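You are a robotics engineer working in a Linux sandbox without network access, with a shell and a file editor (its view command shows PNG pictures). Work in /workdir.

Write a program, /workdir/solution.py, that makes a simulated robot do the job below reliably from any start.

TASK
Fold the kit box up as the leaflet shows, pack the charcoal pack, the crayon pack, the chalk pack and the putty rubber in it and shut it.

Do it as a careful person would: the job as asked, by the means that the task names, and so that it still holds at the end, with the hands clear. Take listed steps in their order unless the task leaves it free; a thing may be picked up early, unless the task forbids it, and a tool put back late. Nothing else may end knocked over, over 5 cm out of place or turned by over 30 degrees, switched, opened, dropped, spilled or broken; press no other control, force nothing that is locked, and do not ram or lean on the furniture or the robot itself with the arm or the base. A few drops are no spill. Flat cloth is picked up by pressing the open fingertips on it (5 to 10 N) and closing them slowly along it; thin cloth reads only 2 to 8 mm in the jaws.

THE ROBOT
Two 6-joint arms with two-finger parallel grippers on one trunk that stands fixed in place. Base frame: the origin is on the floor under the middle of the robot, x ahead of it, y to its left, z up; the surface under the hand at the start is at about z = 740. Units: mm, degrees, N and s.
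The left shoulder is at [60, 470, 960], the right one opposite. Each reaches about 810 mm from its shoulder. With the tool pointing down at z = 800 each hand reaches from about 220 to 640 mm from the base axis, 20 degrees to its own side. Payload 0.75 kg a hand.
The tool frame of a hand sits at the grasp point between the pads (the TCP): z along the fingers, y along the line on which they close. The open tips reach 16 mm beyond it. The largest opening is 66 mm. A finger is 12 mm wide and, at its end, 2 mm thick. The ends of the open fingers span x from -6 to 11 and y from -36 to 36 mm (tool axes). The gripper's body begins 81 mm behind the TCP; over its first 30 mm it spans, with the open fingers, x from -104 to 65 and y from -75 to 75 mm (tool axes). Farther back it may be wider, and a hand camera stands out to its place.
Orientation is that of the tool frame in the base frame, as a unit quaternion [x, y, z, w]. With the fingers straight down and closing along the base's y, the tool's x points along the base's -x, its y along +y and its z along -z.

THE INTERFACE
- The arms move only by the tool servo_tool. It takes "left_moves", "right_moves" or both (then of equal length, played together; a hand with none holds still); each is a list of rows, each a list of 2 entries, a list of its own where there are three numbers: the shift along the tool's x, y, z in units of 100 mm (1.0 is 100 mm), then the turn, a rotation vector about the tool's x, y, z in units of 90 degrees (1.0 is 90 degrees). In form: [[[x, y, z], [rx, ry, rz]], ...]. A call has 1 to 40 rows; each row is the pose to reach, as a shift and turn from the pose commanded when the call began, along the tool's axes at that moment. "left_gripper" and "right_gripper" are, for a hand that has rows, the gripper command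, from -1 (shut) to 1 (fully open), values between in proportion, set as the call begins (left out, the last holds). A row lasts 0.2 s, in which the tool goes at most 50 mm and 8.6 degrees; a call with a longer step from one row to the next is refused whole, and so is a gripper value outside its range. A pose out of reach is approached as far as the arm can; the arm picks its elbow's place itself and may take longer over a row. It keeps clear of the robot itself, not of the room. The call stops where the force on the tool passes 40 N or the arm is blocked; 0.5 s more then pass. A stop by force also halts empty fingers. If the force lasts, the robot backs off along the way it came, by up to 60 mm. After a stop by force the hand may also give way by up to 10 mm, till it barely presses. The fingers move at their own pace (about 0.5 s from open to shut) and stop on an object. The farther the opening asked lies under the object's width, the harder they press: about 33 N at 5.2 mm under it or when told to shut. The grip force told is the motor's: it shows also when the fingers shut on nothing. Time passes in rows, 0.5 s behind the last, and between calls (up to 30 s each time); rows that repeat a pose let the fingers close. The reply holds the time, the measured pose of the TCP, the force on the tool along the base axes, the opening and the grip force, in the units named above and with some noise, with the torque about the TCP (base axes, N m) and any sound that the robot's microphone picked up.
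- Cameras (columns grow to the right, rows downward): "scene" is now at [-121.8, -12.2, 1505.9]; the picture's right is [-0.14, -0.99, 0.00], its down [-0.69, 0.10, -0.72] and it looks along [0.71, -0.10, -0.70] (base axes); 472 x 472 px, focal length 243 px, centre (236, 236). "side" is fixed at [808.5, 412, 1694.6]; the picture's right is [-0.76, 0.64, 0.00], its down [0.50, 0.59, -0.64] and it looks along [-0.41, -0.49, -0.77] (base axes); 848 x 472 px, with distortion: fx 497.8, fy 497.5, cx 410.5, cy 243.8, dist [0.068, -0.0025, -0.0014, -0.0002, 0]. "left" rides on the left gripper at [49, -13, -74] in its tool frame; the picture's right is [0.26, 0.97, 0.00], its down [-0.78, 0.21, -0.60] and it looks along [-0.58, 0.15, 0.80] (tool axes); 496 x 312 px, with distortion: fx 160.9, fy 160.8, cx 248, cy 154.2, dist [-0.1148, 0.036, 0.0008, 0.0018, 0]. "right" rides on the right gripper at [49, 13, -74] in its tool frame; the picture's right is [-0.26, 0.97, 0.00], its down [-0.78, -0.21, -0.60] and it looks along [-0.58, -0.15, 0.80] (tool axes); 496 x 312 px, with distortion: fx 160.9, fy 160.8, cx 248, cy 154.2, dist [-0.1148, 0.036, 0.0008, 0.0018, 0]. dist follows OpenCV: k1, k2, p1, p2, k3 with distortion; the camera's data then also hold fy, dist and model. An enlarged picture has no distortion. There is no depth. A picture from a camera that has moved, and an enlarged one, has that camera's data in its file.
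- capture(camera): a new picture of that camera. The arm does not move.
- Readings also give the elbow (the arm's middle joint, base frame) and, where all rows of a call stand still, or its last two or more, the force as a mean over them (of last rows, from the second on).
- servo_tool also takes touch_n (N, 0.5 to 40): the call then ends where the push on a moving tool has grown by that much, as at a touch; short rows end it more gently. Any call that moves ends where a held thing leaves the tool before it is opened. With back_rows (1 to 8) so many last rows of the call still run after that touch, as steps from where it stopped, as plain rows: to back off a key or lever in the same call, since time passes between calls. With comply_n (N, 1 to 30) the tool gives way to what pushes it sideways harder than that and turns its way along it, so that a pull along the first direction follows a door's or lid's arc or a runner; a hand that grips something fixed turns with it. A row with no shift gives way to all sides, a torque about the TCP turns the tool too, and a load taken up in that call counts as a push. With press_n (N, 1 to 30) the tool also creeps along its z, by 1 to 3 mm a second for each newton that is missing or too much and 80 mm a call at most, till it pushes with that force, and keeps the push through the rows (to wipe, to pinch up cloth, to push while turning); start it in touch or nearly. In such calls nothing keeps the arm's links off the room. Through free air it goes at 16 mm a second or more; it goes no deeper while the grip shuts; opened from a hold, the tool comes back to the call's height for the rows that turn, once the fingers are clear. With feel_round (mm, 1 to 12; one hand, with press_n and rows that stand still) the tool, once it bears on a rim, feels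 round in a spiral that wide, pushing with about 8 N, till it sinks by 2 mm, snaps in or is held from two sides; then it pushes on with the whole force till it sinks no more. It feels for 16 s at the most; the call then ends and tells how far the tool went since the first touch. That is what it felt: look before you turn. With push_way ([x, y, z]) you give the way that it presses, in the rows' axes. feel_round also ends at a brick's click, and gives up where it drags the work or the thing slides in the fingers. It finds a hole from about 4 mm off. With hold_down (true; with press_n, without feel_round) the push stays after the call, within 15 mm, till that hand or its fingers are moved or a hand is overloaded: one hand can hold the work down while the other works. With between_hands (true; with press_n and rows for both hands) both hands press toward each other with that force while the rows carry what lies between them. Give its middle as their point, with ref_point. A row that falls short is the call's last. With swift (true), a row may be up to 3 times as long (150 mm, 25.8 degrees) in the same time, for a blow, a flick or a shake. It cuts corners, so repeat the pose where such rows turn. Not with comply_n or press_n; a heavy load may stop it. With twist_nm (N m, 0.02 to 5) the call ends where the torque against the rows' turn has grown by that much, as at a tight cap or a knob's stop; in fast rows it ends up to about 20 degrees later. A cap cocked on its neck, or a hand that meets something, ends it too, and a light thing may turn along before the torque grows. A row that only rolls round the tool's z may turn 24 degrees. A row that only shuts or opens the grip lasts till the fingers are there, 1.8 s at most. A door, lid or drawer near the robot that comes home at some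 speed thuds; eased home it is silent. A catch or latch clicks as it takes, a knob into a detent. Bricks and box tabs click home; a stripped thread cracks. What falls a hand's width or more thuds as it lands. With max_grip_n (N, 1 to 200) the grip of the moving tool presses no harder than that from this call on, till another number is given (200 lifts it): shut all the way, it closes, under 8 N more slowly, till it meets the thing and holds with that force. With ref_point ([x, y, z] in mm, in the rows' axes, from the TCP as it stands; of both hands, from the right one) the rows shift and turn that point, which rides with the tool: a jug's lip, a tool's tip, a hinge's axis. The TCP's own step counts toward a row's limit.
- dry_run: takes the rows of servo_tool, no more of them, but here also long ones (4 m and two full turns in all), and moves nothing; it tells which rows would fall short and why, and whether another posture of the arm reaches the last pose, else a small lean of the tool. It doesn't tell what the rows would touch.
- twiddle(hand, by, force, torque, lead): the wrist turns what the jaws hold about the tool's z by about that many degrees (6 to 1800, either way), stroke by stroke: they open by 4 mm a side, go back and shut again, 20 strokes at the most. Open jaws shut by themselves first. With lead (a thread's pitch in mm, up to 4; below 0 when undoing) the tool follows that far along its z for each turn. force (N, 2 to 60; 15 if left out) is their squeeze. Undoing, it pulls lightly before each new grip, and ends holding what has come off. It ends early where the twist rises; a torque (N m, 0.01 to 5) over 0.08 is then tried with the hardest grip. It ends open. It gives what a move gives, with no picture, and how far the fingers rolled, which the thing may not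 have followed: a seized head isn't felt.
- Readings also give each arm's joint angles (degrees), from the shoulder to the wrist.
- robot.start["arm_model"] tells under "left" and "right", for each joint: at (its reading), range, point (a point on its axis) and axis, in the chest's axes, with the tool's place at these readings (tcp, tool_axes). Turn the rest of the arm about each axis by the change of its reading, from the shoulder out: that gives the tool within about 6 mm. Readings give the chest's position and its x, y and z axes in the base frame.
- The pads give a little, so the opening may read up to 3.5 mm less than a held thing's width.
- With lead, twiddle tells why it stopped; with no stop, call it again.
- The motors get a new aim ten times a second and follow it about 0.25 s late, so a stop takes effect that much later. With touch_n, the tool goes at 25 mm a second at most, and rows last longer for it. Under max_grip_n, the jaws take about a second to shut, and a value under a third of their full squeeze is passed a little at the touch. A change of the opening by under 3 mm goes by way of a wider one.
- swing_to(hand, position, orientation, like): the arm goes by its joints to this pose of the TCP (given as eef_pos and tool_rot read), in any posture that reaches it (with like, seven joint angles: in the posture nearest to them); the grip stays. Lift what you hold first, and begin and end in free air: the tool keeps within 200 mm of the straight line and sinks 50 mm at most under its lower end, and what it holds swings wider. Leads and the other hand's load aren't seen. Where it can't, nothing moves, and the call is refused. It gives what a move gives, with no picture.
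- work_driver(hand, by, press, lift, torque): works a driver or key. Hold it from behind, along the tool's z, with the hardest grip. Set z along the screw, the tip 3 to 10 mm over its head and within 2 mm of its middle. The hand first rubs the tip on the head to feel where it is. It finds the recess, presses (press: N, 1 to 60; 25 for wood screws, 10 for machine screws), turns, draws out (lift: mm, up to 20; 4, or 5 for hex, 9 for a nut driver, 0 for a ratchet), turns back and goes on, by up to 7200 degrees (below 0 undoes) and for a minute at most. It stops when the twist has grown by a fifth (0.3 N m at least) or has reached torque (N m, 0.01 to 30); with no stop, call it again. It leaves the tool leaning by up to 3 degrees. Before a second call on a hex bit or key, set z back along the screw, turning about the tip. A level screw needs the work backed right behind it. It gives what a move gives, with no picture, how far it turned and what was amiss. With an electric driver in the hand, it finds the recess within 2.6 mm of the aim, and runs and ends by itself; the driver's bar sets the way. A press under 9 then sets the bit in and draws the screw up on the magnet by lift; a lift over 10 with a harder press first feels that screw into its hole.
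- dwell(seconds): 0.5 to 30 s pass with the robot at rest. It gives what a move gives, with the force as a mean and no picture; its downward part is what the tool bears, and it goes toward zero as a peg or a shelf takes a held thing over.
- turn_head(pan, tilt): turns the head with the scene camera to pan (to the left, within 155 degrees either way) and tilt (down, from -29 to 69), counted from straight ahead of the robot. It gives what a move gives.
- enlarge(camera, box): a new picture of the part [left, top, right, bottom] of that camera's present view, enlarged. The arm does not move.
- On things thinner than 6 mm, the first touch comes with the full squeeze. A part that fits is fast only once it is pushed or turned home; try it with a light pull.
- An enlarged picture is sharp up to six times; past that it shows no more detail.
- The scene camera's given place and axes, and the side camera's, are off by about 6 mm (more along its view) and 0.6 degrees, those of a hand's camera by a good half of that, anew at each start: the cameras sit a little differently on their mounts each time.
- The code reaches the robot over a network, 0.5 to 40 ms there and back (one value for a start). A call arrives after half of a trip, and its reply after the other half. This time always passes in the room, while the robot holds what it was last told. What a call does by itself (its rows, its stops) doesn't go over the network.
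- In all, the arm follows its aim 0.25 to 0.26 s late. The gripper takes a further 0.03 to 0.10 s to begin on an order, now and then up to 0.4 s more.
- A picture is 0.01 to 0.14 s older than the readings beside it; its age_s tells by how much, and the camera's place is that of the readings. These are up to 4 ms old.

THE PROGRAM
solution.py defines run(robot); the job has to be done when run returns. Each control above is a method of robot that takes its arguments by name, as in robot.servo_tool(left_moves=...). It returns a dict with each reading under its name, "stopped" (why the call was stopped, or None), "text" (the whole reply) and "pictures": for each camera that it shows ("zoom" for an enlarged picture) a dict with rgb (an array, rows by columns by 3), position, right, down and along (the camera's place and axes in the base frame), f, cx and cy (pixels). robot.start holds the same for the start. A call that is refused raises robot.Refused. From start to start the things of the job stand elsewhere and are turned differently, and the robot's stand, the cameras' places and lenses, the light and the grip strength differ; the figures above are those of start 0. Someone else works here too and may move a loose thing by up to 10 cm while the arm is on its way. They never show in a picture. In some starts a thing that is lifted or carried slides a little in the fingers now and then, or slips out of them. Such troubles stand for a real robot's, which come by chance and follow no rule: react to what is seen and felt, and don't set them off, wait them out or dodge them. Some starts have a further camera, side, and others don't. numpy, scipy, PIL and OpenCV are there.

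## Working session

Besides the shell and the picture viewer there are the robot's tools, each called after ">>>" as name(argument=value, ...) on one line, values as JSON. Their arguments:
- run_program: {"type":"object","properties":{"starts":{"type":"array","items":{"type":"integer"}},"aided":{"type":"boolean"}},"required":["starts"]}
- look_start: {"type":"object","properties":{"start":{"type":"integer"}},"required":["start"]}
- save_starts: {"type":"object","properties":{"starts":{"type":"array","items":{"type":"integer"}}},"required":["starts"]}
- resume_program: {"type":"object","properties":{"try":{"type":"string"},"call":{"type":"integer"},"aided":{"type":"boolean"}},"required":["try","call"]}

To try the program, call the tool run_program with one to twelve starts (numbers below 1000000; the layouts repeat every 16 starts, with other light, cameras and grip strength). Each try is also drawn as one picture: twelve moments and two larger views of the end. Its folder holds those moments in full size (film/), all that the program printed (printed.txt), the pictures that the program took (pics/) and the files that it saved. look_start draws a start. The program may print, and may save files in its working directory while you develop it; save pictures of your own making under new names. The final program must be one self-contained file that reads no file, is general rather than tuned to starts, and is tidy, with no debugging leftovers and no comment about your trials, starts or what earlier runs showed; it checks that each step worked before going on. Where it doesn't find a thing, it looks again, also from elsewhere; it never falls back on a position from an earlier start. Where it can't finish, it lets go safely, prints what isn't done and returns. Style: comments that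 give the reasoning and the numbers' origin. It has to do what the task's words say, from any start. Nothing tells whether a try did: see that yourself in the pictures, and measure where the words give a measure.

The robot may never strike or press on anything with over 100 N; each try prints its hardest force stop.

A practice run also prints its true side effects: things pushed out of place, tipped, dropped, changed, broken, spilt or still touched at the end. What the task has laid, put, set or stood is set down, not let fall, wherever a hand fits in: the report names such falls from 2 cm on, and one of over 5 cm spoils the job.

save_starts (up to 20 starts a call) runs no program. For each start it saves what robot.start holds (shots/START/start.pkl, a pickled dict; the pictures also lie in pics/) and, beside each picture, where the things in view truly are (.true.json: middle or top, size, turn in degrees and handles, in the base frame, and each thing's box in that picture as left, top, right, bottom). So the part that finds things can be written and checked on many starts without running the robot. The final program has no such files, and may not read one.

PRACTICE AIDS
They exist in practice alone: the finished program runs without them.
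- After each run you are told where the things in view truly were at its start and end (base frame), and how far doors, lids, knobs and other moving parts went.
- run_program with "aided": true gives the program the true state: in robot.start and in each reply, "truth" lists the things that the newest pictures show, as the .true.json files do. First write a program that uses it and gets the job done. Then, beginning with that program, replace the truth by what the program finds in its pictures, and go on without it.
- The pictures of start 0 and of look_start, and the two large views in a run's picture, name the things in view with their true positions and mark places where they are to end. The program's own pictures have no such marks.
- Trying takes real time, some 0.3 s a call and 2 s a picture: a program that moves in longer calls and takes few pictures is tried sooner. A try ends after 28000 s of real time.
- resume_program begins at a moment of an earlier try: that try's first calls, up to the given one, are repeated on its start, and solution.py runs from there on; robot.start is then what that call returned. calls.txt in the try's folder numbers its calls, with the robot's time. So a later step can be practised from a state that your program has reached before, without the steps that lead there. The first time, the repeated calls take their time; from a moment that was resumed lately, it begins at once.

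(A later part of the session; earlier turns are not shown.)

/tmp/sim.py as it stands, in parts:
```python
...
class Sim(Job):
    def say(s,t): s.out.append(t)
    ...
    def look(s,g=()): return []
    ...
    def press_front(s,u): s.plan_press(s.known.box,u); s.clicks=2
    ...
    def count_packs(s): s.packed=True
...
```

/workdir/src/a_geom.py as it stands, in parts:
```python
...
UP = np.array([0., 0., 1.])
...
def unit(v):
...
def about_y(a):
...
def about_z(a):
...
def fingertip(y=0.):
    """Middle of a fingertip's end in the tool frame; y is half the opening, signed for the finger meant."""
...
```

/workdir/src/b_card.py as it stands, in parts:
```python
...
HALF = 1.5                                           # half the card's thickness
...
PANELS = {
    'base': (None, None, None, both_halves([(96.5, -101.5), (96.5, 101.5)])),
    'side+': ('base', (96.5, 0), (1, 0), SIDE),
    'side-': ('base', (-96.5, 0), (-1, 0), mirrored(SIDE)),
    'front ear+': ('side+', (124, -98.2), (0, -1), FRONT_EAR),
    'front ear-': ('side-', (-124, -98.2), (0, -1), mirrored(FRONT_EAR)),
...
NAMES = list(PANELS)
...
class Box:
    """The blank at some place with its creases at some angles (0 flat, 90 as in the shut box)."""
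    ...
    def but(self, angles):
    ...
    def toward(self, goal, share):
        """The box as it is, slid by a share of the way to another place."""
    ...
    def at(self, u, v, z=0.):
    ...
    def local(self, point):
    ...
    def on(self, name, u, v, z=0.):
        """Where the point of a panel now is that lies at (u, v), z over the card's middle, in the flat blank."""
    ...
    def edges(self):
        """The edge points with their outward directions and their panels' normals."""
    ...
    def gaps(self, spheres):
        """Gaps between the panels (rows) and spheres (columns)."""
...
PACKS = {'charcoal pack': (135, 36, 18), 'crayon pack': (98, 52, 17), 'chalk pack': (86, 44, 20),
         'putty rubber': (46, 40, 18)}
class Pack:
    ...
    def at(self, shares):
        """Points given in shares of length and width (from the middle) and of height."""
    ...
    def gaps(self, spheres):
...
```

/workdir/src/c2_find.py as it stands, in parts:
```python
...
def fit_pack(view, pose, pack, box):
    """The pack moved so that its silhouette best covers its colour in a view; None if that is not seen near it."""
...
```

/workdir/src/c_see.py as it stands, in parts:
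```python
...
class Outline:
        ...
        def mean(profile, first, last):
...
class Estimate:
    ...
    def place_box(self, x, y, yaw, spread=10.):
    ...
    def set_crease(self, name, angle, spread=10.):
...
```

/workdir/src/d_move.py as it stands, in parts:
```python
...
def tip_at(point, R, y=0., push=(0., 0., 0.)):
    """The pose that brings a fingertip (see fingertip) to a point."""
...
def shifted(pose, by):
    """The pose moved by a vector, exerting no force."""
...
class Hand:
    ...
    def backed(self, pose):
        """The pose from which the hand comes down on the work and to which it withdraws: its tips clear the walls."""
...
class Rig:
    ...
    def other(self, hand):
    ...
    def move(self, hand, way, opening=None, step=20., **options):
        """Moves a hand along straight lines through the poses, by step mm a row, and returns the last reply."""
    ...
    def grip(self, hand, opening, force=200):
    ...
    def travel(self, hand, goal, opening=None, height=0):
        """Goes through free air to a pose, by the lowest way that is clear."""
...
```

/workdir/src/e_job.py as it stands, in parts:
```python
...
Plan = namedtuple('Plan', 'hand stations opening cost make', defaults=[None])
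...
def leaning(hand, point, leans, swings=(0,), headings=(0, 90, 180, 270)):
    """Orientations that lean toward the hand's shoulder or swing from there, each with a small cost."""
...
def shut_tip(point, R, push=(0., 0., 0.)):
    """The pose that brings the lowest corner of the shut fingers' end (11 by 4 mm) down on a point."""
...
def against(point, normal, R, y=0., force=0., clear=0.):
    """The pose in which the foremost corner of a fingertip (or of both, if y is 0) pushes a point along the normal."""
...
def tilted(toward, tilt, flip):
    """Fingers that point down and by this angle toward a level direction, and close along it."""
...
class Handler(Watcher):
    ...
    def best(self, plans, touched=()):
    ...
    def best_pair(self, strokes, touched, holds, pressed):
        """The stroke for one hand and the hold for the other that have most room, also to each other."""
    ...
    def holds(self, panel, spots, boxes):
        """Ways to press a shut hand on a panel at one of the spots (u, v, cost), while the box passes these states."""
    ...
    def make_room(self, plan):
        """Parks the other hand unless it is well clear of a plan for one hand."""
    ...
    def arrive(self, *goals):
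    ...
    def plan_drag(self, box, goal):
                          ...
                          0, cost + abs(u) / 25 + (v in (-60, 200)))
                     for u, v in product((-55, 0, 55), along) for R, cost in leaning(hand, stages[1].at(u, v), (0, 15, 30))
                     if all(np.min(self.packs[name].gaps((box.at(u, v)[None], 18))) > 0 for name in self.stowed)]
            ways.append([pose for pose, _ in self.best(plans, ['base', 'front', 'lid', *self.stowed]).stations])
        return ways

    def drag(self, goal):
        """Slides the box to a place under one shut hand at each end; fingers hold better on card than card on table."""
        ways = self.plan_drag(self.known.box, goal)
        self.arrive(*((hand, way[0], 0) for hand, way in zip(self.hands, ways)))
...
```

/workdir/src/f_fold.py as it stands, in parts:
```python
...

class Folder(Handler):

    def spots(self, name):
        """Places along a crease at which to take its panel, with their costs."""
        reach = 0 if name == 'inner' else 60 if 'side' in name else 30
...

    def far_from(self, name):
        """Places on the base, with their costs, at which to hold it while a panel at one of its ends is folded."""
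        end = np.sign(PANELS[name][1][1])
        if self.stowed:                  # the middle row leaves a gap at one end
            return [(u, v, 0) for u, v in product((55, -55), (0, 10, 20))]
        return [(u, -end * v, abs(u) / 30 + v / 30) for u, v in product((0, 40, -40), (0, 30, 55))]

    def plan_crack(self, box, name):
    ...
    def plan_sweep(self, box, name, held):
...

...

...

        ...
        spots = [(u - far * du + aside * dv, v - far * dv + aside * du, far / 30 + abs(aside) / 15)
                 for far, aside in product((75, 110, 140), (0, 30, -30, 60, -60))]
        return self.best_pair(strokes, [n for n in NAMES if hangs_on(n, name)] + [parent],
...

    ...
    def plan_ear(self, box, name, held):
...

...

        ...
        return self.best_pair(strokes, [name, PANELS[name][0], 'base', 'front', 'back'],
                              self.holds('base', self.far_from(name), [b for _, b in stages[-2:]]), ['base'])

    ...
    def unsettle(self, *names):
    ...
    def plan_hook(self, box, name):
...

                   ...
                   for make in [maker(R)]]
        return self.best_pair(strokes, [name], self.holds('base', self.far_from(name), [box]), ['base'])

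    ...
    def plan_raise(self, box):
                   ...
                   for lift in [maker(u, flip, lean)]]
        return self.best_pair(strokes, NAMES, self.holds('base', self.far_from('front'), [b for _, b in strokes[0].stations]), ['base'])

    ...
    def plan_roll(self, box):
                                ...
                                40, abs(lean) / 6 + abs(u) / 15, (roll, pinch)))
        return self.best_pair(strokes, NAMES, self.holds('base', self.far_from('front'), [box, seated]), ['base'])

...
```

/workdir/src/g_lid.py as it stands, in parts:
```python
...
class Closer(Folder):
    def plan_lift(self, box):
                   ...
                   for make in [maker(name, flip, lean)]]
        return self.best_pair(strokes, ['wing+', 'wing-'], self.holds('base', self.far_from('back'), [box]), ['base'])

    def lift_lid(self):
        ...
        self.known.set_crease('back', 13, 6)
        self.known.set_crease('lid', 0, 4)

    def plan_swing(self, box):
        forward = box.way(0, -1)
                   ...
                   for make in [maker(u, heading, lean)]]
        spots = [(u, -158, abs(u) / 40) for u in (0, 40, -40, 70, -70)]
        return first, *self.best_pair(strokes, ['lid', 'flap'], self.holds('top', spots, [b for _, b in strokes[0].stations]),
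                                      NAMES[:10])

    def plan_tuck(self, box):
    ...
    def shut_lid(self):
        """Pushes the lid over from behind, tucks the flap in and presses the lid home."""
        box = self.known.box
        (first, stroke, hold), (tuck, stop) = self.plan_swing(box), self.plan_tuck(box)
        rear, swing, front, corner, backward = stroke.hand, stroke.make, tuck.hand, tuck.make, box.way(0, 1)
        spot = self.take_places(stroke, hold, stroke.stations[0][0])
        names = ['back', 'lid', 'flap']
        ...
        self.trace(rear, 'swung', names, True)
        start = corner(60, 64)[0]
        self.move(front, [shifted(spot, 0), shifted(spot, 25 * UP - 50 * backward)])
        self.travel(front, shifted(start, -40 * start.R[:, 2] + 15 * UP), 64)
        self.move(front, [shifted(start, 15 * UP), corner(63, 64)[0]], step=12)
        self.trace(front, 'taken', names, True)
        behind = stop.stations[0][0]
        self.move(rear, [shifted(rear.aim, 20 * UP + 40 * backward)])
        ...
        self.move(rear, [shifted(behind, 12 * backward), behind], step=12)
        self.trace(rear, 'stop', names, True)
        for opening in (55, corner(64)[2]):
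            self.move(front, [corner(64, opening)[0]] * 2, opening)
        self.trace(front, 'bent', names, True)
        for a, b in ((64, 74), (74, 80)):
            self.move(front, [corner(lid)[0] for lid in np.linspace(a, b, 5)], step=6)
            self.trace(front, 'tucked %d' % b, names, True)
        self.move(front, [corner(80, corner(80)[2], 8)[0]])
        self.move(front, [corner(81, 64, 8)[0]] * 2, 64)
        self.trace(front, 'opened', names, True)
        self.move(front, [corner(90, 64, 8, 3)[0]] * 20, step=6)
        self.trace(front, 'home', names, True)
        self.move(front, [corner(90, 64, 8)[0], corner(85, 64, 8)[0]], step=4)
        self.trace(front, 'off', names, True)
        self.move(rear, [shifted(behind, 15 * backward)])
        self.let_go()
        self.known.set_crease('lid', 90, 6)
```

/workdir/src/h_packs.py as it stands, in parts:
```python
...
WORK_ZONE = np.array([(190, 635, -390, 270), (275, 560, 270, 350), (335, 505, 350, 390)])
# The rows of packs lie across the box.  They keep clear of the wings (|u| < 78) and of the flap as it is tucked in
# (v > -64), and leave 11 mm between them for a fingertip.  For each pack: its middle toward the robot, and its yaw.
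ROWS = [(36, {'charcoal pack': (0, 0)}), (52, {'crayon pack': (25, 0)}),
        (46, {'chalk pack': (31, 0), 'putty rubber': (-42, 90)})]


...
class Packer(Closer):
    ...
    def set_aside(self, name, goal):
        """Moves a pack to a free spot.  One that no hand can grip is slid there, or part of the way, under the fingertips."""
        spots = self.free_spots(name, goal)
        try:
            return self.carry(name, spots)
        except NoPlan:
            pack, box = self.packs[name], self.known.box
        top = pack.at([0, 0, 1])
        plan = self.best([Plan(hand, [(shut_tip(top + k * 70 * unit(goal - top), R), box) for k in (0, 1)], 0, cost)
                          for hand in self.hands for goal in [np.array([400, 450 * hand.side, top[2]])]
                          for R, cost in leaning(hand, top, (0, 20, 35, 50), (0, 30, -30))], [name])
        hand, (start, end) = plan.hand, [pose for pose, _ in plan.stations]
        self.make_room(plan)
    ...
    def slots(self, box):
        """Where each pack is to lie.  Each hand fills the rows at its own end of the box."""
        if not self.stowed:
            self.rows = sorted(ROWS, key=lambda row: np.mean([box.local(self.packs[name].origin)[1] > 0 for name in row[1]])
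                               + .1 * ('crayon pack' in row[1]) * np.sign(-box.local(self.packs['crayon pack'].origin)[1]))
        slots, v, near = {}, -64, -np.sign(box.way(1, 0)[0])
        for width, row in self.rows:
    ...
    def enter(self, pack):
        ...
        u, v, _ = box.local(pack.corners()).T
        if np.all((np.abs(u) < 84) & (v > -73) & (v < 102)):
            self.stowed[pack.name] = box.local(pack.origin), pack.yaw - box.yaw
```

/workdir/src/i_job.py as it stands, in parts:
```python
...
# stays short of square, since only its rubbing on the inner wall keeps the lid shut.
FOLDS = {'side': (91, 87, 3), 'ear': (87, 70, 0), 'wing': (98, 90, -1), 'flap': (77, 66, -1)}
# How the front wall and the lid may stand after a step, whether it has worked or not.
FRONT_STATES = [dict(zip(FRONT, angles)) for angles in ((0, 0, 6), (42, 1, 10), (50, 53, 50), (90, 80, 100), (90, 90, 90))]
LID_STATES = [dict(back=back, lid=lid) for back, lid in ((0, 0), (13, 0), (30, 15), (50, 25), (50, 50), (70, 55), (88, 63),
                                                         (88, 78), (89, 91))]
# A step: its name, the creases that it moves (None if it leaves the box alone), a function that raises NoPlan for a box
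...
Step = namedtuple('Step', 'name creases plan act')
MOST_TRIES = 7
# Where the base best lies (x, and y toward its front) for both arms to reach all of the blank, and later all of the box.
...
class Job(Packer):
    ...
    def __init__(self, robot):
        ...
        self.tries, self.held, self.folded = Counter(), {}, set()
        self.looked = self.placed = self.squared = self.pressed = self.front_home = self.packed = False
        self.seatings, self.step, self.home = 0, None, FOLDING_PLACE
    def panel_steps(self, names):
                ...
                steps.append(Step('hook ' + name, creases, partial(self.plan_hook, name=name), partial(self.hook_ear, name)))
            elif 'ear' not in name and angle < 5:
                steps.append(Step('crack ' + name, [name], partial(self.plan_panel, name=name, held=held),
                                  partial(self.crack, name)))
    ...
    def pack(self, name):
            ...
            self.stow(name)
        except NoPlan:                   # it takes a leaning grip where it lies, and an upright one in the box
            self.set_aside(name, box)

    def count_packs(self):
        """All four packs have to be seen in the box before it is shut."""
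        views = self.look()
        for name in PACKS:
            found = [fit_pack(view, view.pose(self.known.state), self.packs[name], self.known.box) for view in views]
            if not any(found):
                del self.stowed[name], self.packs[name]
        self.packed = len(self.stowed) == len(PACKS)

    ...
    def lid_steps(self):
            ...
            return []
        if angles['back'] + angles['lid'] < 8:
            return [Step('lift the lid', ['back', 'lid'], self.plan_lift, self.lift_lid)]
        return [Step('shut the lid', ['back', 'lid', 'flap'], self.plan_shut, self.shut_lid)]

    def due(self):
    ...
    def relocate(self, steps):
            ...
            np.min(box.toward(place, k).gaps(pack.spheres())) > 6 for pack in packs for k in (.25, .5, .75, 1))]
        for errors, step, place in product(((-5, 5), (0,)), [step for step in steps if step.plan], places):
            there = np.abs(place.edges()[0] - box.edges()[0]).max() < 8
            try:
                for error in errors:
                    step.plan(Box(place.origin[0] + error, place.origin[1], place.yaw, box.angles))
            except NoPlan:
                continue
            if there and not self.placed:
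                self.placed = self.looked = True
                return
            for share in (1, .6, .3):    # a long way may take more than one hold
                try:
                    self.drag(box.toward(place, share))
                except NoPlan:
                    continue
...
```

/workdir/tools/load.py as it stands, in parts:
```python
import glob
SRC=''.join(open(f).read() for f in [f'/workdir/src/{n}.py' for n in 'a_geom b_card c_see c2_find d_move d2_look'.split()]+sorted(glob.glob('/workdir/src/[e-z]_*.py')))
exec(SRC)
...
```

```bash
cd /workdir; W=170; grep -B5 -A5 'has been moved' runs/077_start425/trace.txt | cut -c1-$W; echo; grep -B4 -A7 'met something' runs/077_start427/trace.txt | cut -c1-$W; echo;  grep -B4 -A9 'not in the right' runs/077_start422/trace.txt | cut -c1-$W; echo; grep -B4 -A8 'putty rubber: stopped' runs/077_start419/trace.txt | cut -c1-$W
```

```text
TEXT 634 ['heard: click, click']
[635] l stroked: e [ 3. -4. -2.] F [11. -2. 20.] w 24.9 g 1 front=89.6 top=81.2 inner=99.2
[647] look [417.  35.] 184 err [2.4 3.4] 0.0 | front ear+ 88/90 | back ear+ 91/87 | front 89/90 | top 73/81 | inner 100/98
== 647 t=1230 real=1515 press the front
[651] confirm 6.7 246/275 186/192
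press the front: the box has been moved
[651] withdraw
[666] look [418.  35.] 184 err [2.5 3.3] 0.0 | back ear+ 91/87 | top 45/81 | inner 106/98
== 666 t=1259 real=1543 press the front
[669] confirm 2.0 243/273 155/200
[673] l pressed: e [-1. -0. -4.] F [-6.  8. 26.] w 30.0 g 0 front=89.5 top=91.1 inner=88.1

  chal [ 544. -332.] err [1. 1.] 7 z 750.0 tilt 0
  putt [ 280. -408.] err [0. 4.] 6 z 749.0 tilt 0
== 40 t=86 real=93 move the charcoal pack
[42] measure char [417. 410.] err [-1.5  2.1] 0 z 749.0 tilt 0
move the charcoal pack: the left hand has met something
[44] withdraw
[61] look [366.  76.] 173 err [-1.7  0.9] 0.3
== 61 t=119 real=130 move the chalk pack
[63] measure chal [ 543. -332.] err [0.  1.1] 0 z 750.0 tilt 0
[66] r gripped chalk pack: e [-0.  2. -1.] F [1. 2. 6.] w 43.1 g 17
[70] r laid: e [ 1.  3. -1.] F [-1. -0.  6.] w 43.1 g 18
[74] measure chal [ 558. -443.] err [0.7 1. ] -1 z 750.0 tilt 0

[767] measure chal [383. -37.] err [-2.6  0.8] 0 z 753.0 tilt 0
== 767 t=1510 real=1760 pack the putty rubber
[769] measure putt [ 449. -444.] err [ 1. -2.] 0 z 749.0 tilt 0
[772] r gripped putty rubber: e [ 2.  1. -1.] F [0. 1. 2.] w 0.0 g 7
pack the putty rubber: the pack is not in the right hand
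[772] withdraw
[785] look [413.  33.] 180 err [-2.1  0.5] -0.2 | back ear+ 91/86
== 785 t=1534 real=1786 pack the putty rubber
[788] measure putt [ 505. -400.] err [-1.8 -1.1] -0 z 749.0 tilt 0
[790] measure putt [ 509. -400.] err [ 2.2 -0.6] -1 z 749.0 tilt 0
[793] r gripped putty rubber: e [ 2. -0. -0.] F [3. 0. 6.] w 39.0 g 19
[798] r laid: e [ 1. -0. -0.] F [7. 9. 6.] w 39.0 g 19
[802] measure putt [451. -36.] err [-3.3  0.7] -0 z 752.0 tilt 0
== 802 t=1569 real=1818 count the packs

[55] measure putt [ 277. -277.] err [-7.3  1. ] 1 z 749.0 tilt 0
[57] measure putt [ 281. -278.] err [-3.4  0.5] 0 z 749.0 tilt 0
[60] r gripped putty rubber: e [-1. -0. -2.] F [-1.  0.  7.] w 45.4 g 18
STOP 62 stopped in row 4 (right hand): the held thing left the tool; the commanded pose is now the measured one ['set_down:1927', 'bring:1261', 'travel:978', 'move:877', 
move the putty rubber: stopped in row 4 (right hand): the held thing left the tool; the commanded pose is now the measured one
[62] withdraw
[78] look [460.  31.] 12 err [-2.7  2.2] 0.4
== 78 t=136 real=148 move the putty rubber
[80] measure putt [ 279. -286.] err [-5.  -3.4] -0 z 749.0 tilt 0
[82] measure putt [ 281. -283.] err [-3.1  0.2] 1 z 749.0 tilt 0
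[85] r gripped putty rubber: e [-1.  1. -0.] F [4. 2. 9.] w 44.9 g 18
[89] r laid: e [-0. -1. -0.] F [ 2. -0.  7.] w 44.9 g 18
[93] measure putt [ 334. -444.] err [-1.3 -0. ] 6 z 749.0 tilt 0
```

```bash
cd /workdir; for s in 418 419 420 422 424 425 426 427 428 429 431 432; do echo -n "$s: "; awk '/tilted/{match($0,/ [lr] tilted/); h=substr($0,RSTART+1,1); match($0,/w [0-9.]+ g [0-9]+/); wg=substr($0,RSTART,RLENGTH); sub(/w /,"",wg); sub(/\.[0-9] g /,"g",wg); n=$NF; if ($(NF-1)=="tilt") n=$(NF-2); sub(/side/,"s",n); sub(/wing/,"w",n); sub(/inner/,"i",n); sub(/flap/,"f",n); printf "%s:%s(%s) ", h, n, wg} / held [0-9]+ by/ && !/ear/{printf "[%s] ", $NF}' runs/077_start$s/trace.txt | sed 's/side/s/g; s/wing/w/g; s/flap/f/g'; echo; done
```

```text
418: l:s-=0(39g0) l:s-=29(49g16) [s-=160] l:s+=5(39g0) l:s+=34(49g16) [s+=158] l:i=21.9(53g13) l:i=28.6(52g15) r:w-=11(31g0) r:f=1(32g0) [w-=169] r:f=30(41g16) [f=135] r:w+=8(31g0) [w+=160] 
419: r:s-=7(39g0) [s-=158] r:s+=28(49g14) [s+=158] r:i=20.6(54g15) r:i=26.9(52g14) l:w+=11(30g0) l:f=3(31g0) [w+=39] [w+=172] l:f=34(41g14) [f=135] l:w-=5(32g0) l:w-=36(42g15) [w-=162] 
420: l:s-=10(38g0) [s-=159] l:s+=6(39g0) l:s+=35(50g12) [s+=149] l:i=20.8(53g16) r:w-=8(31g0) [w-=22] [w-=172] r:f=4(31g0) r:f=34(42g15) [f=135] r:w+=7(31g0) [w+=72] [w+=165] 
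422: l:s-=29(49g16) [s-=158] l:s+=6(39g0) [s+=147] l:i=20.7(54g12) r:w-=10(31g0) [w-=172] r:f=2(32g0) r:f=31(41g16) [f=133] r:w+=0(31g0) r:w+=7(31g0) [w+=153] [w+=172] 
424: l:s-=0(39g0) l:s-=11(39g0) [s-=160] r:s+=4(39g0) r:s+=34(49g15) [s+=152] l:i=19.0(54g14) r:w-=29(42g13) [w-=164] r:f=6(31g0) [f=132] r:w+=9(32g0) [w+=158] 
425: l:s+=6(39g0) l:s+=35(50g13) [s+=158] l:s-=0(38g0) l:s-=0(39g0) l:s-=0(39g0) l:s-=4(39g0) l:s-=33(49g14) [s-=159] l:i=18.0(55g13) l:i=25.2(52g15) r:w-=9(31g0) [w-=167] r:f=3(31g0) r:f=32(41g16) [f=133] r:w+=9(32g0) [w+=12] [w+=13] [w+=160] 
426: l:s-=28(48g16) [s-=159] l:s+=9(39g0) [s+=153] l:i=20.7(52g15) r:w-=11(31g0) [w-=170] r:f=6(31g0) r:f=36(41g16) [f=134] r:w+=8(32g0) [w+=8] 
427: l:s-=28(49g14) [s-=156] l:s+=4(39g0) l:s+=34(49g15) [s+=158] l:i=-0.2(38g0) l:i=20.9(54g14) r:w-=10(30g0) [w-=171] r:f=3(31g0) r:f=33(41g16) [f=132] r:w+=6(31g0) r:w+=35(42g14) [w+=160] 
428: l:s-=1(39g0) l:s-=9(39g0) [s-=159] l:s+=7(43g0) [s+=147] l:i=21.4(53g14) r:w-=6(30g0) [w-=70] [w-=171] r:f=4(31g0) r:f=35(42g14) [f=134] r:w+=30(42g12) [w+=165] 
429: l:s-=29(50g11) [s-=159] r:s+=29(49g11) [s+=157] l:i=17.5(54g12) l:i=24.5(52g12) r:w-=13(30g0) [w-=171] r:f=10(30g0) [f=134] r:w+=9(31g0) [w+=150] [w+=172] 
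431: l:s-=28(49g15) [s-=159] r:s+=4(39g0) l:s+=34(50g14) [s+=156] [s-=92] l:i=19.6(53g14) l:i=28.0(53g14) r:w-=11(31g0) [w-=171] r:f=7(32g0) [f=135] r:w+=31(41g16) [w+=165] 
432: l:s+=0(39g0) l:s+=3(39g0) l:s+=32(50g15) [s+=155] l:s-=1(38g0) l:s-=30(50g17) [s-=160] l:i=-0.5(40g0) l:i=-0.4(38g0) l:i=-0.7(39g0) r:w-=7(30g0) r:f=6(31g0) r:f=35(41g16) [w-=170] [f=138] r:w+=6(31g0) [w+=7] [w+=7] [w+=146] [w+=172] 
```

```bash
cd /workdir; python - <<'E'
def sub(p,*pairs):
    p='/workdir/src/'+p; s=open(p).read()
    for a,b in zip(pairs[::2],pairs[1::2]):
        assert s.count(a)==1,(p,s.count(a),a)
        s=s.replace(a,b)
    open(p,'w').write(s)

sub('f_fold.py',
'''    def far_from(self, name):
        """Places on the base, with their costs, at which to hold it while a panel at one of its ends is folded."""
        end = np.sign(PANELS[name][1][1])
        if self.stowed:                  # the middle row leaves a gap at one end
            return [(u, v, 0) for u, v in product((55, -55), (0, 10, 20))]
        return [(u, -end * v, abs(u) / 30 + v / 30) for u, v in product((0, 40, -40), (0, 30, 55))]
''','''    def anchors(self, name, boxes):
        """Ways to hold the box down while a panel at one of its ends is folded, and the panels that are touched in it."""
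        if self.front_home:              # the packs may cover the base by now
            return self.holds('top', [(u, -158, abs(u) / 40) for u in (0, 40, -40, 70, -70)], boxes), NAMES[:10]
        end = np.sign(PANELS[name][1][1])
        spots = [(u, -end * v, abs(u) / 30 + v / 30) for u, v in product((0, 40, -40), (0, 30, 55))]
        return self.holds('base', spots, boxes), ['base']
''',
'''                              self.holds('base', self.far_from(name), [b for _, b in stages[-2:]]), ['base'])''',
'''                              *self.anchors(name, [b for _, b in stages[-2:]]))''',
'''self.holds('base', self.far_from(name), [box]), ['base'])''','''*self.anchors(name, [box]))''',
'''self.holds('base', self.far_from('front'), [b for _, b in strokes[0].stations]), ['base'])''','''*self.anchors('front', [b for _, b in strokes[0].stations]))''',
'''self.holds('base', self.far_from('front'), [box, seated]), ['base'])''','''*self.anchors('front', [box, seated]))''',
'''product((75, 110, 140), (0, 30, -30, 60, -60))]''','''product((75, 110, 140), (0, 30, -30, 55, -55, 78, -78))]''',
'''class Folder(Handler):

''','''class Folder(Handler):
    front_home = False

''')

sub('g_lid.py',
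'''self.holds('base', self.far_from('back'), [box]), ['base'])''','''*self.anchors('back', [box]))''',
'''        self.known.set_crease('lid', 0, 4)
''','''        self.known.set_crease('lid', 0, 4)
        self.unsettle('back ear+', 'back ear-')
''',
'''        spots = [(u, -158, abs(u) / 40) for u in (0, 40, -40, 70, -70)]
        return first, *self.best_pair(strokes, ['lid', 'flap'], self.holds('top', spots, [b for _, b in strokes[0].stations]),
                                      NAMES[:10])
''','''        return first, *self.best_pair(strokes, ['lid', 'flap'], *self.anchors('back', [b for _, b in strokes[0].stations]))

    def plan_prop(self, box):
        forward = box.way(0, -1)

        def maker(heading, last):
            def prop(angle, clear=0.):
                b = box.but({'back': angle})
                R = tilted(forward, np.interp(angle, (40, 88), (58, last)), 1) @ about_z(heading)
                point = b.on('back', 0, np.interp(angle, (40, 88), (147, 132)), -HALF)
                return against(point, b.frames['back'][0][:, 2], R, 0, 2, clear), b
            return prop

        start = min(box.angles['back'], 80)
        strokes = [Plan(hand, [(shifted(make(start, 4)[0], -45 * forward), box), make(start), make(88)], 45, abs(last - 30) / 5, make)
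                   for hand, heading, last in product(self.hands, (90, -90), (20, 30, 42)) for make in [maker(heading, last)]]
        return start, *self.best_pair(strokes, NAMES, *self.anchors('back', [b for _, b in strokes[0].stations]))
''',
'''        """Pushes the lid over from behind, tucks the flap in and presses the lid home."""
        box = self.known.box
        (first, stroke, hold), (tuck, stop) = self.plan_swing(box), self.plan_tuck(box)
        rear, swing, front, corner, backward = stroke.hand, stroke.make, tuck.hand, tuck.make, box.way(0, 1)
''','''        """Pushes the lid over from behind.  One hand then takes it, and the other goes down to keep the back wall up."""
        box = self.known.box
        (first, stroke, hold), (tuck, stop) = self.plan_swing(box), self.plan_tuck(box)
        rear, swing, front, corner, backward = stroke.hand, stroke.make, tuck.hand, tuck.make, box.way(0, 1)
''',
'''        start = corner(60, 64)[0]
        self.move(front, [shifted(spot, 0), shifted(spot, 25 * UP - 50 * backward)])
        self.travel(front, shifted(start, -40 * start.R[:, 2] + 15 * UP), 64)
        self.move(front, [shifted(start, 15 * UP), corner(63, 64)[0]], step=12)
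        self.trace(front, 'taken', names, True)
''','''        self.take_lid(front, corner, 60)
''',
'''        self.trace(rear, 'stop', names, True)
''','''        self.trace(rear, 'stop', names, True)
        self.tuck_lid(front, corner)

    def shut_lid_again(self):
        """A lid that has sprung open is bent so far that a push on it would jam its wings on the ears.

        So one hand pushes the back wall itself up.
        """
        box = self.known.box
        (first, stroke, hold), (tuck, _) = self.plan_prop(box), self.plan_tuck(box)
        rear, prop = stroke.hand, stroke.make
        spot = self.take_places(stroke, hold, stroke.stations[0][0])
        self.held_move(rear, spot, [prop(first, 4)[0]] + [prop(angle)[0] for angle in np.r_[first:88:4, [88] * 3]])
        self.known.set_crease('back', 88)
        self.trace(rear, 'propped', ['back', 'lid', 'flap'], True)
        self.take_lid(tuck.hand, tuck.make, min(box.angles['lid'] - 12, 60))
        self.tuck_lid(tuck.hand, tuck.make)

    def take_lid(self, hand, corner, angle):
        """Brings the open fingers from the front wall round the lid's front edge, and with it down to 63 degrees."""
        start = corner(angle, 64)[0]
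        self.move(hand, [shifted(hand.aim, 0), shifted(hand.aim, 25 * UP - 50 * self.known.box.way(0, 1))])
        self.travel(hand, shifted(start, -40 * start.R[:, 2] + 15 * UP), 64)
        self.move(hand, [shifted(start, 15 * UP)] + [corner(lid, 64)[0] for lid in np.arange(63, angle, -4)[::-1]], step=12)
        self.trace(hand, 'taken', ['back', 'lid', 'flap'], True)

    def tuck_lid(self, front, corner):
        """Bends the flap in, so that it passes the front wall, and presses the lid home."""
        names = ['back', 'lid', 'flap']
        rear = self.other(front)
''',
'''        self.move(rear, [shifted(behind, 15 * backward)])
''','''        self.move(rear, [shifted(rear.aim, self.known.box.way(0, 15))])
''')

sub('e_job.py',
'''    def drag(self, goal):
        """Slides the box to a place under one shut hand at each end; fingers hold better on card than card on table."""
''','''    def tow(self, goal):
        """Slides the box to a place by its front wall, for when the packs leave no room for a hand on the base."""
        stages = [self.known.box.toward(goal, k) for k in np.linspace(0, 1, 4)]
        plan = self.best([Plan(hand, [(tip_at(b.at(u, -98, 34), tilted(b.way(0, 1), 0, flip) @ about_y(lean)), b) for b in stages],
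                               30, abs(lean) / 10 + abs(u) / 20)
                          for hand, u, flip, lean in product(self.hands, (0, 40, -40), (1, -1), (0, 18, -18, 32, -32))],
                         ['front', 'top', 'inner'])
        hand, way = plan.hand, [pose for pose, _ in plan.stations]
        self.make_room(plan)
        self.arrive((hand, way[0], plan.opening))
        self.move(hand, way[:1], step=12)
        self.grip(hand, 0)
        self.move(hand, way + way[-1:] * 3, step=8)
        self.grip(hand, plan.opening)
        self.move(hand, [hand.backed(hand.aim)])
        self.known.place_box(*goal.origin[:2], goal.yaw, 15)

    def drag(self, goal):
        """Slides the box to a place under one shut hand at each end; fingers hold better on card than card on table."""
''',
'''                     for u, v in product((-55, 0, 55), along) for R, cost in leaning(hand, stages[1].at(u, v), (0, 15, 30))
                     if all(np.min(self.packs[name].gaps((box.at(u, v)[None], 18))) > 0 for name in self.stowed)]
            ways.append([pose for pose, _ in self.best(plans, ['base', 'front', 'lid', *self.stowed]).stations])
''','''                     for u, v in product((-55, 0, 55), along) for R, cost in leaning(hand, stages[1].at(u, v), (0, 15, 30))]
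            ways.append([pose for pose, _ in self.best(plans, ['base', 'front', 'lid']).stations])
''')

sub('h_packs.py',
'''# The rows of packs lie across the box.  They keep clear of the wings (|u| < 78) and of the flap as it is tucked in
# (v > -64), and leave 11 mm between them for a fingertip.  For each pack: its middle toward the robot, and its yaw.
ROWS = [(36, {'charcoal pack': (0, 0)}), (52, {'crayon pack': (25, 0)}),
        (46, {'chalk pack': (31, 0), 'putty rubber': (-42, 90)})]
''','''# The rows of packs lie across the box, 11 mm apart for a fingertip.  They keep clear of the wings (|u| < 79), and the
# end rows are gripped in the middle, where a finger passes between the ears.  For each row its width, and for each
# pack in it its middle toward the robot and its yaw.
ROWS = [(36, {'charcoal pack': (0, 0)}), (46, {'chalk pack': (22, 0), 'putty rubber': (-47, 90)}),
        (52, {'crayon pack': (0, 0)})]
''',
'''        """Moves a pack to a free spot.  One that no hand can grip is slid there, or part of the way, under the fingertips."""
        spots = self.free_spots(name, goal)
        try:
            return self.carry(name, spots)
        except NoPlan:
            pack, box = self.packs[name], self.known.box
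        top = pack.at([0, 0, 1])
        plan = self.best([Plan(hand, [(shut_tip(top + k * 70 * unit(goal - top), R), box) for k in (0, 1)], 0, cost)
                          for hand in self.hands for goal in [np.array([400, 450 * hand.side, top[2]])]
                          for R, cost in leaning(hand, top, (0, 20, 35, 50), (0, 30, -30))], [name])
''','''        """Moves a pack to a free spot; one that no hand can grip is slid toward the middle of a hand's range."""
        spots, origin = self.free_spots(name, goal), self.packs[name].origin
        try:
            self.carry(name, spots)
        except NoPlan:
            self.slide(name, [70 * unit([400, 450 * hand.side, origin[2]] - origin) for hand in self.hands])

    def slide(self, name, shifts):
        """Slides a pack under the shut fingertips, by the shift that is given for the hand that does it."""
        top, box = self.packs[name].at([0, 0, 1]), self.known.box
        plan = self.best([Plan(hand, [(shut_tip(top + k * shift, R), box) for k in (0, 1)], 0, cost)
                          for hand, shift in zip(self.hands, shifts)
                          for R, cost in leaning(hand, top, (0, 20, 35, 50), (0, 30, -30))], [name])
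''',
'''        """Where each pack is to lie.  Each hand fills the rows at its own end of the box."""
        if not self.stowed:
            self.rows = sorted(ROWS, key=lambda row: np.mean([box.local(self.packs[name].origin)[1] > 0 for name in row[1]])
                               + .1 * ('crayon pack' in row[1]) * np.sign(-box.local(self.packs['crayon pack'].origin)[1]))
''','''        """Where each pack is to lie; if it can be, each hand fills the row at its own end of the box."""
        if not self.stowed:
            charcoal, crayon = (box.local(self.packs[name].origin)[1] for name in ('charcoal pack', 'crayon pack'))
            self.rows = ROWS if charcoal < crayon else ROWS[::-1]
        # The first row leaves room for a finger behind the front wall.
''',
'''        if np.all((np.abs(u) < 84) & (v > -73) & (v < 102)):''','''        if np.all((np.abs(u) < 79) & (v > -80) & (v < 102)):''')

sub('i_job.py',
"""'ear': (87, 70, 0)""","""'ear': (87, 78, 0)""",
'''MOST_TRIES = 7''','''MOST_TRIES = 10''',
'''self.looked = self.placed = self.squared = self.pressed = self.front_home = self.packed = False''','''self.looked = self.placed = self.squared = self.pressed = self.packed = False''',
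'''((0, 0), (13, 0), (30, 15), (50, 25), (50, 50), (70, 55), (88, 63),
                                                         (88, 78), (89, 91))]''','''(
    (0, 0), (13, 0), (2, 12), (12, 74), (30, 15), (50, 25), (50, 50), (50, 60), (70, 55), (88, 63), (88, 78), (89, 91))]''',
'''            elif 'ear' not in name and angle < 5:
''','''            elif 'ear' not in name and angle < (10 if self.tries['crack ' + name] <= self.tries['fold ' + name] else 5):
''',
'''        except NoPlan:                   # it takes a leaning grip where it lies, and an upright one in the box
            self.set_aside(name, box)
''','''        except NoPlan:
            origin = self.packs[name].origin
            if self.in_box(origin):      # it lies too close to a wall for a finger
                self.slide(name, [(slot.origin - origin) * [1, 1, 0]] * 2)
            else:                        # it takes a leaning grip where it lies, and an upright one in the box
                self.set_aside(name, box)
''',
'''        """All four packs have to be seen in the box before it is shut."""
        views = self.look()
        for name in PACKS:
            found = [fit_pack(view, view.pose(self.known.state), self.packs[name], self.known.box) for view in views]
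            if not any(found):
                del self.stowed[name], self.packs[name]
''','''        """All four packs have to be seen in the box, and clear of the lid's way, before it is shut."""
        self.unsettle('back ear+', 'back ear-')
        views = self.look()
        for name in PACKS:
            fits = [fit_pack(view, view.pose(self.known.state), self.packs[name], self.known.box) for view in views]
            del self.stowed[name], self.packs[name]
            for found in filter(None, fits):
                if name not in self.stowed:
                    self.packs[name] = found
                    self.enter(found)
''',
'''        if angles['back'] + angles['lid'] < 8:
            return [Step('lift the lid', ['back', 'lid'], self.plan_lift, self.lift_lid)]
        return [Step('shut the lid', ['back', 'lid', 'flap'], self.plan_shut, self.shut_lid)]
''','''        if angles['lid'] > 35:
            return [Step('shut the lid again', ['back', 'lid', 'flap'], self.plan_prop, self.shut_lid_again)]
        if angles['back'] > 7:
            return [Step('shut the lid', ['back', 'lid', 'flap'], self.plan_shut, self.shut_lid)]
        # An ear that stands out by 15 degrees jams the rising wall.  The packs leave just room to take up its play.
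        lifts = self.tries['lift the lid']
        return [Step('nudge ' + name, [name], partial(self.plan_ear, name=name, held=104), partial(self.fold_ear, name, 87, 104))
                for name in ('back ear+', 'back ear-') if angles[name] < 80 + 5 * lifts and self.tries['nudge ' + name] <= lifts
                ] or [Step('lift the lid', ['back', 'lid'], self.plan_lift, self.lift_lid)]
''',
'''        for errors, step, place in product(((-5, 5), (0,)), [step for step in steps if step.plan], places):
            there = np.abs(place.edges()[0] - box.edges()[0]).max() < 8
            try:
                for error in errors:
                    step.plan(Box(place.origin[0] + error, place.origin[1], place.yaw, box.angles))
            except NoPlan:
                continue
            if there and not self.placed:
                self.placed = self.looked = True
                return
            for share in (1, .6, .3):    # a long way may take more than one hold
                try:
                    self.drag(box.toward(place, share))
''','''        errors = [(0, 0, 0), (4, 2, 1), (-4, 2, -1), (2, -2, -1)]
        for count, step, place in product((4, 2, 1), [step for step in steps if step.plan], places):
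            there = np.abs(place.edges()[0] - box.edges()[0]).max() < 8
            if there and self.placed:
                continue
            try:
                for error in errors[:count]:
                    step.plan(Box(*np.add(error, [*place.origin[:2], place.yaw]), box.angles))
            except NoPlan:
                continue
            if there:
                self.placed = self.looked = True
                return
            for share in (1, .6, .3):    # a long way may take more than one hold
                try:
                    (self.tow if self.stowed else self.drag)(box.toward(place, share))
''')
E
cat /tmp/sim.py; cat src/c2_find.py | sed -n 60,128p
```

```text
# dry walk through the state machine: planners only, ideal outcomes
exec(open('/workdir/tools/offline.py').read())
import sys
LEAF={0:(712,-140,-3),1:(668,20,-2),2:(655,120,-8),3:(650,230,0),4:(675,-20,2),5:(668,90,-12),6:(556,-30,-6),7:(600,-40,-5),8:(668,-30,3),9:(662,-215,1),10:(655,60,-10),11:(650,10,-4),12:(621,50,0),13:(630,-110,-3),14:(587,-10,-5),15:(574,0,6)}
TAB={0:(185,-720,488),1:(264,-604,596),2:(185,-500,700),3:(185,-492,724),4:(264,-668,545),5:(185,-512,688),6:(185,-556,620),7:(185,-616,584),8:(185,-656,536),9:(185,-692,508),10:(268,-552,628),11:(185,-596,596),12:(185,-580,632),13:(185,-656,540),14:(185,-590,610),15:(185,-552,636)}
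class Sim(Job):
    def say(s,t): s.out.append(t)
    def setp(s,b): s.known.place_box(*b.origin[:2],b.yaw)
    def calibrate(s): s.tints={'a':1}
    def look(s,g=()): return []
    def withdraw(s): pass
    def park_both(s): pass
    def drag(s,g): s.plan_drag(s.known.box,g); s.setp(g); s.say('DRAG(%.0f,%.0f,%.0f)'%(*g.origin[:2],g.yaw))
    def crack(s,n):
        b=s.known.box; s.plan_crack(b,n); s.known.place_box(*(b.origin-10*b.crease(n)[1])[:2],b.yaw); s.known.set_crease(n,11)
    def sweep(s,n,w,h):
        s.plan_sweep(s.known.box,n,h); s.known.set_crease(n,w); s.say(n)
        for e in CREASES:
            if PANELS[e][0]==n: s.known.set_crease(e,-25 if 'front' in e else -16)
    def hook_ear(s,n): s.plan_hook(s.known.box,n); s.known.set_crease(n,3)
    def fold_ear(s,n,w,h): s.plan_ear(s.known.box,n,h); s.known.set_crease(n,w); s.say(n[0]+'e'+n[-1])
    def square_sides(s): s.plan_square(s.known.box)
    def raise_front(s): s.plan_raise(s.known.box); s.known.set_crease('front',42); s.say('raise')
    def roll_front(s):
        s.plan_roll(s.known.box); s.say('roll')
        for k in FRONT: s.known.set_crease(k,90)
    def press_front(s,u): s.plan_press(s.known.box,u); s.clicks=2
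    def carry(s,n,goals):
        p=s.plan_carry(s.packs[n],goals,s.known.box); s.packs[n]=p.make
        s.say('%s>%s(%.0f,%.0f,lean%.0f)'%(n[:4],p.hand.name[0],*p.make.origin[:2],np.degrees(np.arccos(-p.stations[0][0].R[2,2].clip(-1,1)))))
    def make_room(s,p): s.say('NUDGE'); raise SystemExit
    def count_packs(s): s.packed=True
    def lift_lid(s): s.plan_lift(s.known.box); s.known.set_crease('back',13)
    def shut_lid(s): s.plan_shut(s.known.box); s.known.set_crease('back',90); s.known.set_crease('lid',90)
for n in map(int,sys.argv[1:]):
    J=Sim(Fake(n)); J.box_found=True; T=truth_of(n); J.out=[]; t0=time.time()
    put(J,*T['kit box']['centre'][:2],T['kit box']['yaw'],{})
    J.packs={k:Pack(k,(*T[k]['centre'][:2],TABLE),T[k]['yaw']) for k in PACKS}
    x,y,a=LEAF[n]; J.leaflet=np.array([x,y,TABLE]),np.array([cosd(a),sind(a),0]); J.table=TAB[n]
    try: J.work()
    except SystemExit: pass
    print(n,' '.join(J.out),'%.0fs'%(time.time()-t0),flush=True)
    pale = (table_map(view, pose) == KINDS.index('paper')) & (MAP_X > 480)[:, None] & (np.abs(MAP_Y) < 480)
    pale = cv2.morphologyEx(np.uint8(pale), cv2.MORPH_OPEN, np.ones((5, 5)))
    pale = cv2.morphologyEx(pale, cv2.MORPH_CLOSE, np.ones((9, 9)))
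    near = np.where(pale.any(0), MAP_X[pale.argmax(0)], np.inf)
    columns = np.nonzero(near < 780)[0]
    best = np.zeros(0, int)
    for a, b in product(columns[::4], repeat=2):
        if 80 < MAP_Y[b] - MAP_Y[a] < 420 and abs(near[b] - near[a]) < .5 * (MAP_Y[b] - MAP_Y[a]):
            off = near[columns] - near[a] - (near[b] - near[a]) * (columns - a) / (b - a)
            if np.sum(np.abs(off) < 7) > len(best) and np.mean(off < -15) < .1:
                best = columns[np.abs(off) < 7]
    if len(best) < 150 / CELL:
        return None
    slope, x = np.polyfit(MAP_Y[best], near[best], 1)
    y = np.mean(np.percentile(MAP_Y[best], [3, 97]))
    return np.array([x + slope * y, y, TABLE]), unit([1, -slope, 0])


def pack_votes(kinds, name):
    """A pack's colour speaks for it, other things against it.  White may be its print, and black the robot."""
    neutral = [-1, KINDS.index('paper'), KINDS.index('charcoal pack')]
    return np.where(kinds == KINDS.index(name), 1., np.where(np.isin(kinds, neutral), 0., -1.))


def find_pack(kinds, name, table):
    """Where on a map (9 mm over the table) a patch of the pack's colour and size lies amid table or card, if anywhere."""
    kinds = np.where((MAP_X > table[0] + 4)[:, None] & (MAP_Y > table[1] + 4) & (MAP_Y < table[2] - 4), kinds, -1)
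    found, ground = [], 1. * np.isin(kinds, (0, 1)) - (kinds > 1)
    for yaw in range(0, 180, 10):
        shape = on_map([Pack(name, (0, 0, 0), yaw).corners()[[0, 2, 6, 4]]], 24)
        ring = cv2.dilate(shape, np.ones((11, 11))) - cv2.dilate(shape, np.ones((7, 7)))
        score = matches(pack_votes(kinds, name), shape) / shape.sum()
        found.append((*peak(np.minimum(score, matches(ground, ring) / ring.sum() + .3) + .1 * score), yaw))
    score, x, y, yaw = max(found)
    return Pack(name, (x, y, TABLE), yaw) if score > .2 else None


def fit_pack(view, pose, pack, box):
    """The pack moved so that its silhouette best covers its colour in a view; None if that is not seen near it."""
    reach = view.pixels(pose, pack.corners()[:, None] + 35. * np.array(list(product((-1, 1), (-1, 1), [0])))).reshape(-1, 2)
    low, high = np.clip(reach.min(0), 0, view.size - 2), np.clip(reach.max(0), 2, view.size)
    step = max(high - low) / 200
    pixels = np.dstack(np.meshgrid(*(np.arange(a, b + step, step) for a, b in zip(low, high))))
    votes, rays = pack_votes(view.kinds(pixels), pack.name), view.rays(pose, pixels.reshape(-1, 2))
    depth = (pack.origin[2] + pack.size[2] / 2 - pose[0][2]) / np.minimum(rays[:, 2], -.05)
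    unseen = (view.hidden(pose, pose[0] + rays * depth[:, None]) | (box.first_hit(pose[0], rays) < depth - 10)
              ).reshape(votes.shape)
    votes[unseen] = 0

    def shape(trial):
        corners = np.int32((view.pixels(pose, trial.corners()) - low) / step * 16)
        return cv2.fillConvexPoly(np.zeros(votes.shape, np.uint8), cv2.convexHull(corners), 1, shift=4) > 0

    def best_of(offsets):
        """The mean of the best offsets (along, across, turn): where part of it is hidden, several are as good."""
        trials = [Pack(pack.name, pack.origin + pack.axes @ [a, b, 0], pack.yaw + c) for a, b, c in offsets]
        score = np.array([votes[shape(trial)].sum() for trial in trials])
        a, b, c = np.mean(np.array(offsets)[score >= score.max() - .003 * abs(score.max())], 0)
        return Pack(pack.name, pack.origin + pack.axes @ [a, b, 0], pack.yaw + c)

    pack = best_of(list(product(range(-24, 25, 8), range(-24, 25, 8), [0])))
    pack = best_of([(0, 0, c) for c in range(-90, 90, 6)])
    for size in (4, 4, 2, 2, 1, 1):
        pack = best_of(size * np.array(list(product((-1, 0, 1), repeat=3))))
    inside = shape(pack)
    seen = inside & ~unseen
    spilt = np.sum(votes[cv2.dilate(np.uint8(inside), np.ones((25, 25))) > cv2.dilate(np.uint8(inside), np.ones((7, 7)))] > 0)
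    good = seen.sum() > .4 * inside.sum() > 0 and votes[seen].mean() > .4 and spilt < .2 * inside.sum()
    return pack if good else None
```

```bash
cd /workdir; export OMP_NUM_THREADS=1 OPENBLAS_NUM_THREADS=1; cp /tmp/sim.py tools/sim.py; python - <<'E'
p='/workdir/tools/sim.py'; s=open(p).read()
s=s.replace("def press_front(s,u): s.plan_press(s.known.box,u); s.clicks=2","def press_front(s): s.plan_press(s.known.box); s.clicks=2")
s=s.replace("""    def count_packs(s): s.packed=True
""","""    def count_packs(s):
        s.packed=True; b=s.known.box
        for k,f in (('n+',lambda:s.plan_ear(b.but({'back ear+':75}),'back ear+',104)),('n-',lambda:s.plan_ear(b.but({'back ear-':75}),'back ear-',104)),('prop',lambda:s.plan_prop(b.but({'back':50,'lid':55})))):
            try: r=f(); s.say(k+r[-2].hand.name[0]+'%.0f'%r[-2].cost)
            except NoPlan as e: s.say(k+'NOPLAN')
""")
s=s.replace("s.say(n[0]+'e'+n[-1])","pass").replace("; s.say('raise')","").replace("; s.say('roll')","").replace("; s.say(n)\n","\n")
open(p,'w').write(s)
E
time (python tools/sim.py 0 1 2 3 4 5 6 7 & python tools/sim.py 8 9 10 11 12 13 14 15; wait) 2>&1 | grep -v 'packed and shut' | cut -c1-330
```

```text
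0 char>l(371,440,lean0) cray>l(556,420,lean0) DRAG(424,60,-180) DRAG(404,25,-180) char>l(404,71,lean0) chal>r(382,19,lean10) putt>r(451,19,lean32) cray>l(404,-41,lean20) n+r2 n-r0 propr0 57s
8 char>l(408,440,lean0) cray>l(556,420,lean0) DRAG(424,60,-180) DRAG(404,25,-180) char>l(404,71,lean0) chal>r(382,19,lean10) putt>r(451,19,lean20) cray>l(404,-41,lean20) n+r2 n-r0 propr0 58s
9 char>l(371,440,lean0) cray>l(556,420,lean0) chal>r(519,-600,lean0) DRAG(424,60,180) DRAG(404,25,180) char>l(404,71,lean0) chal>r(382,19,lean10) putt>r(451,19,lean32) cray>l(404,-41,lean20) n+r2 n-r0 propr0 48s
1 cray>l(371,440,lean0) chal>r(408,-440,lean0) putt>r(556,-440,lean20) DRAG(424,60,180) DRAG(434,60,180) DRAG(404,25,180) char>l(404,71,lean0) chal>r(382,19,lean10) putt>r(451,19,lean32) cray>l(404,-41,lean20) n+r2 n-r0 propr0 56s
2 chal>r(445,-440,lean0) putt>r(556,-440,lean32) DRAG(424,60,180) DRAG(404,25,180) cray>l(404,63,lean0) chal>r(382,3,lean10) putt>r(451,3,lean20) char>l(404,-49,lean20) n+NOPLAN n-NOPLAN propr0 39s
10 cray>l(482,440,lean0) chal>r(445,-440,lean0) DRAG(424,60,180) DRAG(434,60,180) DRAG(424,90,180) DRAG(434,60,180) DRAG(404,25,180) cray>l(404,63,lean0) chal>r(382,3,lean10) putt>r(451,3,lean32) char>l(404,-49,lean20) n+NOPLAN n-NOPLAN propr0 62s
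3 chal>r(482,-440,lean0) putt>r(371,-440,lean0) DRAG(414,-60,0) DRAG(404,-25,0) cray>l(404,-63,lean32) chal>r(382,-3,lean0) putt>r(451,-3,lean20) char>l(404,49,lean0) n+NOPLAN n-NOPLAN propl0 42s
11 char>l(408,440,lean0) chal>r(556,-440,lean0) DRAG(424,60,180) DRAG(404,25,180) char>l(404,71,lean0) chal>r(382,19,lean10) putt>r(451,19,lean20) cray>l(404,-41,lean20) n+r2 n-r0 propr0 38s
4 DRAG(424,60,-180) DRAG(434,60,-180) DRAG(404,25,-180) char>l(404,71,lean0) chal>r(382,19,lean0) putt>r(451,19,lean32) cray>l(404,-41,lean20) n+r2 n-r0 propr0 46s
12 cray>l(556,420,lean10) chal>r(445,-440,lean0) DRAG(424,60,-180) DRAG(424,90,-180) DRAG(404,25,-180) char>l(404,71,lean0) chal>r(382,19,lean10) putt>r(451,19,lean32) cray>l(404,-41,lean20) n+r2 n-r0 propr0 45s
5 chal>r(445,-440,lean0) putt>r(556,-440,lean0) DRAG(424,60,180) DRAG(404,25,180) char>l(404,71,lean0) chal>r(382,19,lean10) putt>r(451,19,lean32) cray>l(404,-41,lean20) n+r2 n-r0 propr0 40s
13 char>l(371,440,lean0) cray>l(556,420,lean0) putt>r(334,-580,lean32) DRAG(424,60,-180) DRAG(424,60,-185) DRAG(404,25,-180) char>l(404,71,lean0) chal>r(382,19,lean10) putt>r(451,19,lean32) cray>l(404,-41,lean20) n+r2 n-r0 propr0 43s
6 chal>r(556,-440,lean0) putt>r(445,-440,lean0) DRAG(384,60,180) DRAG(404,60,175) DRAG(414,90,165) DRAG(424,60,180) DRAG(404,25,180) char>l(404,71,lean0) chal>r(382,19,lean10) putt>r(451,19,lean20) cray>l(404,-41,lean10) n+r2 n-r4 propr0 68s
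14 char>l(408,440,lean0) cray>l(556,420,lean0) putt>r(371,-460,lean0) DRAG(414,60,-180) DRAG(424,90,-190) DRAG(424,60,-180) DRAG(404,25,-180) char>l(404,71,lean0) chal>r(382,19,lean10) putt>r(451,19,lean20) cray>l(404,-41,lean20) n+r2 n-r0 propr0 58s
7 putt>r(408,-440,lean20) DRAG(424,60,180) DRAG(424,90,175) DRAG(404,25,180) char>l(404,71,lean20) chal>r(382,19,lean10) putt>r(451,19,lean32) cray>l(556,420,lean32) cray>l(404,-41,lean20) n+r2 n-r0 propr0 50s
15 cray>l(408,440,lean0) DRAG(374,60,-180) DRAG(414,60,-180) DRAG(414,60,-190) DRAG(424,60,-180) DRAG(404,25,-180) cray>l(404,63,lean0) chal>r(382,3,lean0) putt>r(451,3,lean20) char>l(404,-49,lean20) n+NOPLAN n-NOPLAN propr0 71s
real	7m3.664s
user	13m36.280s
sys	0m0.390s
```

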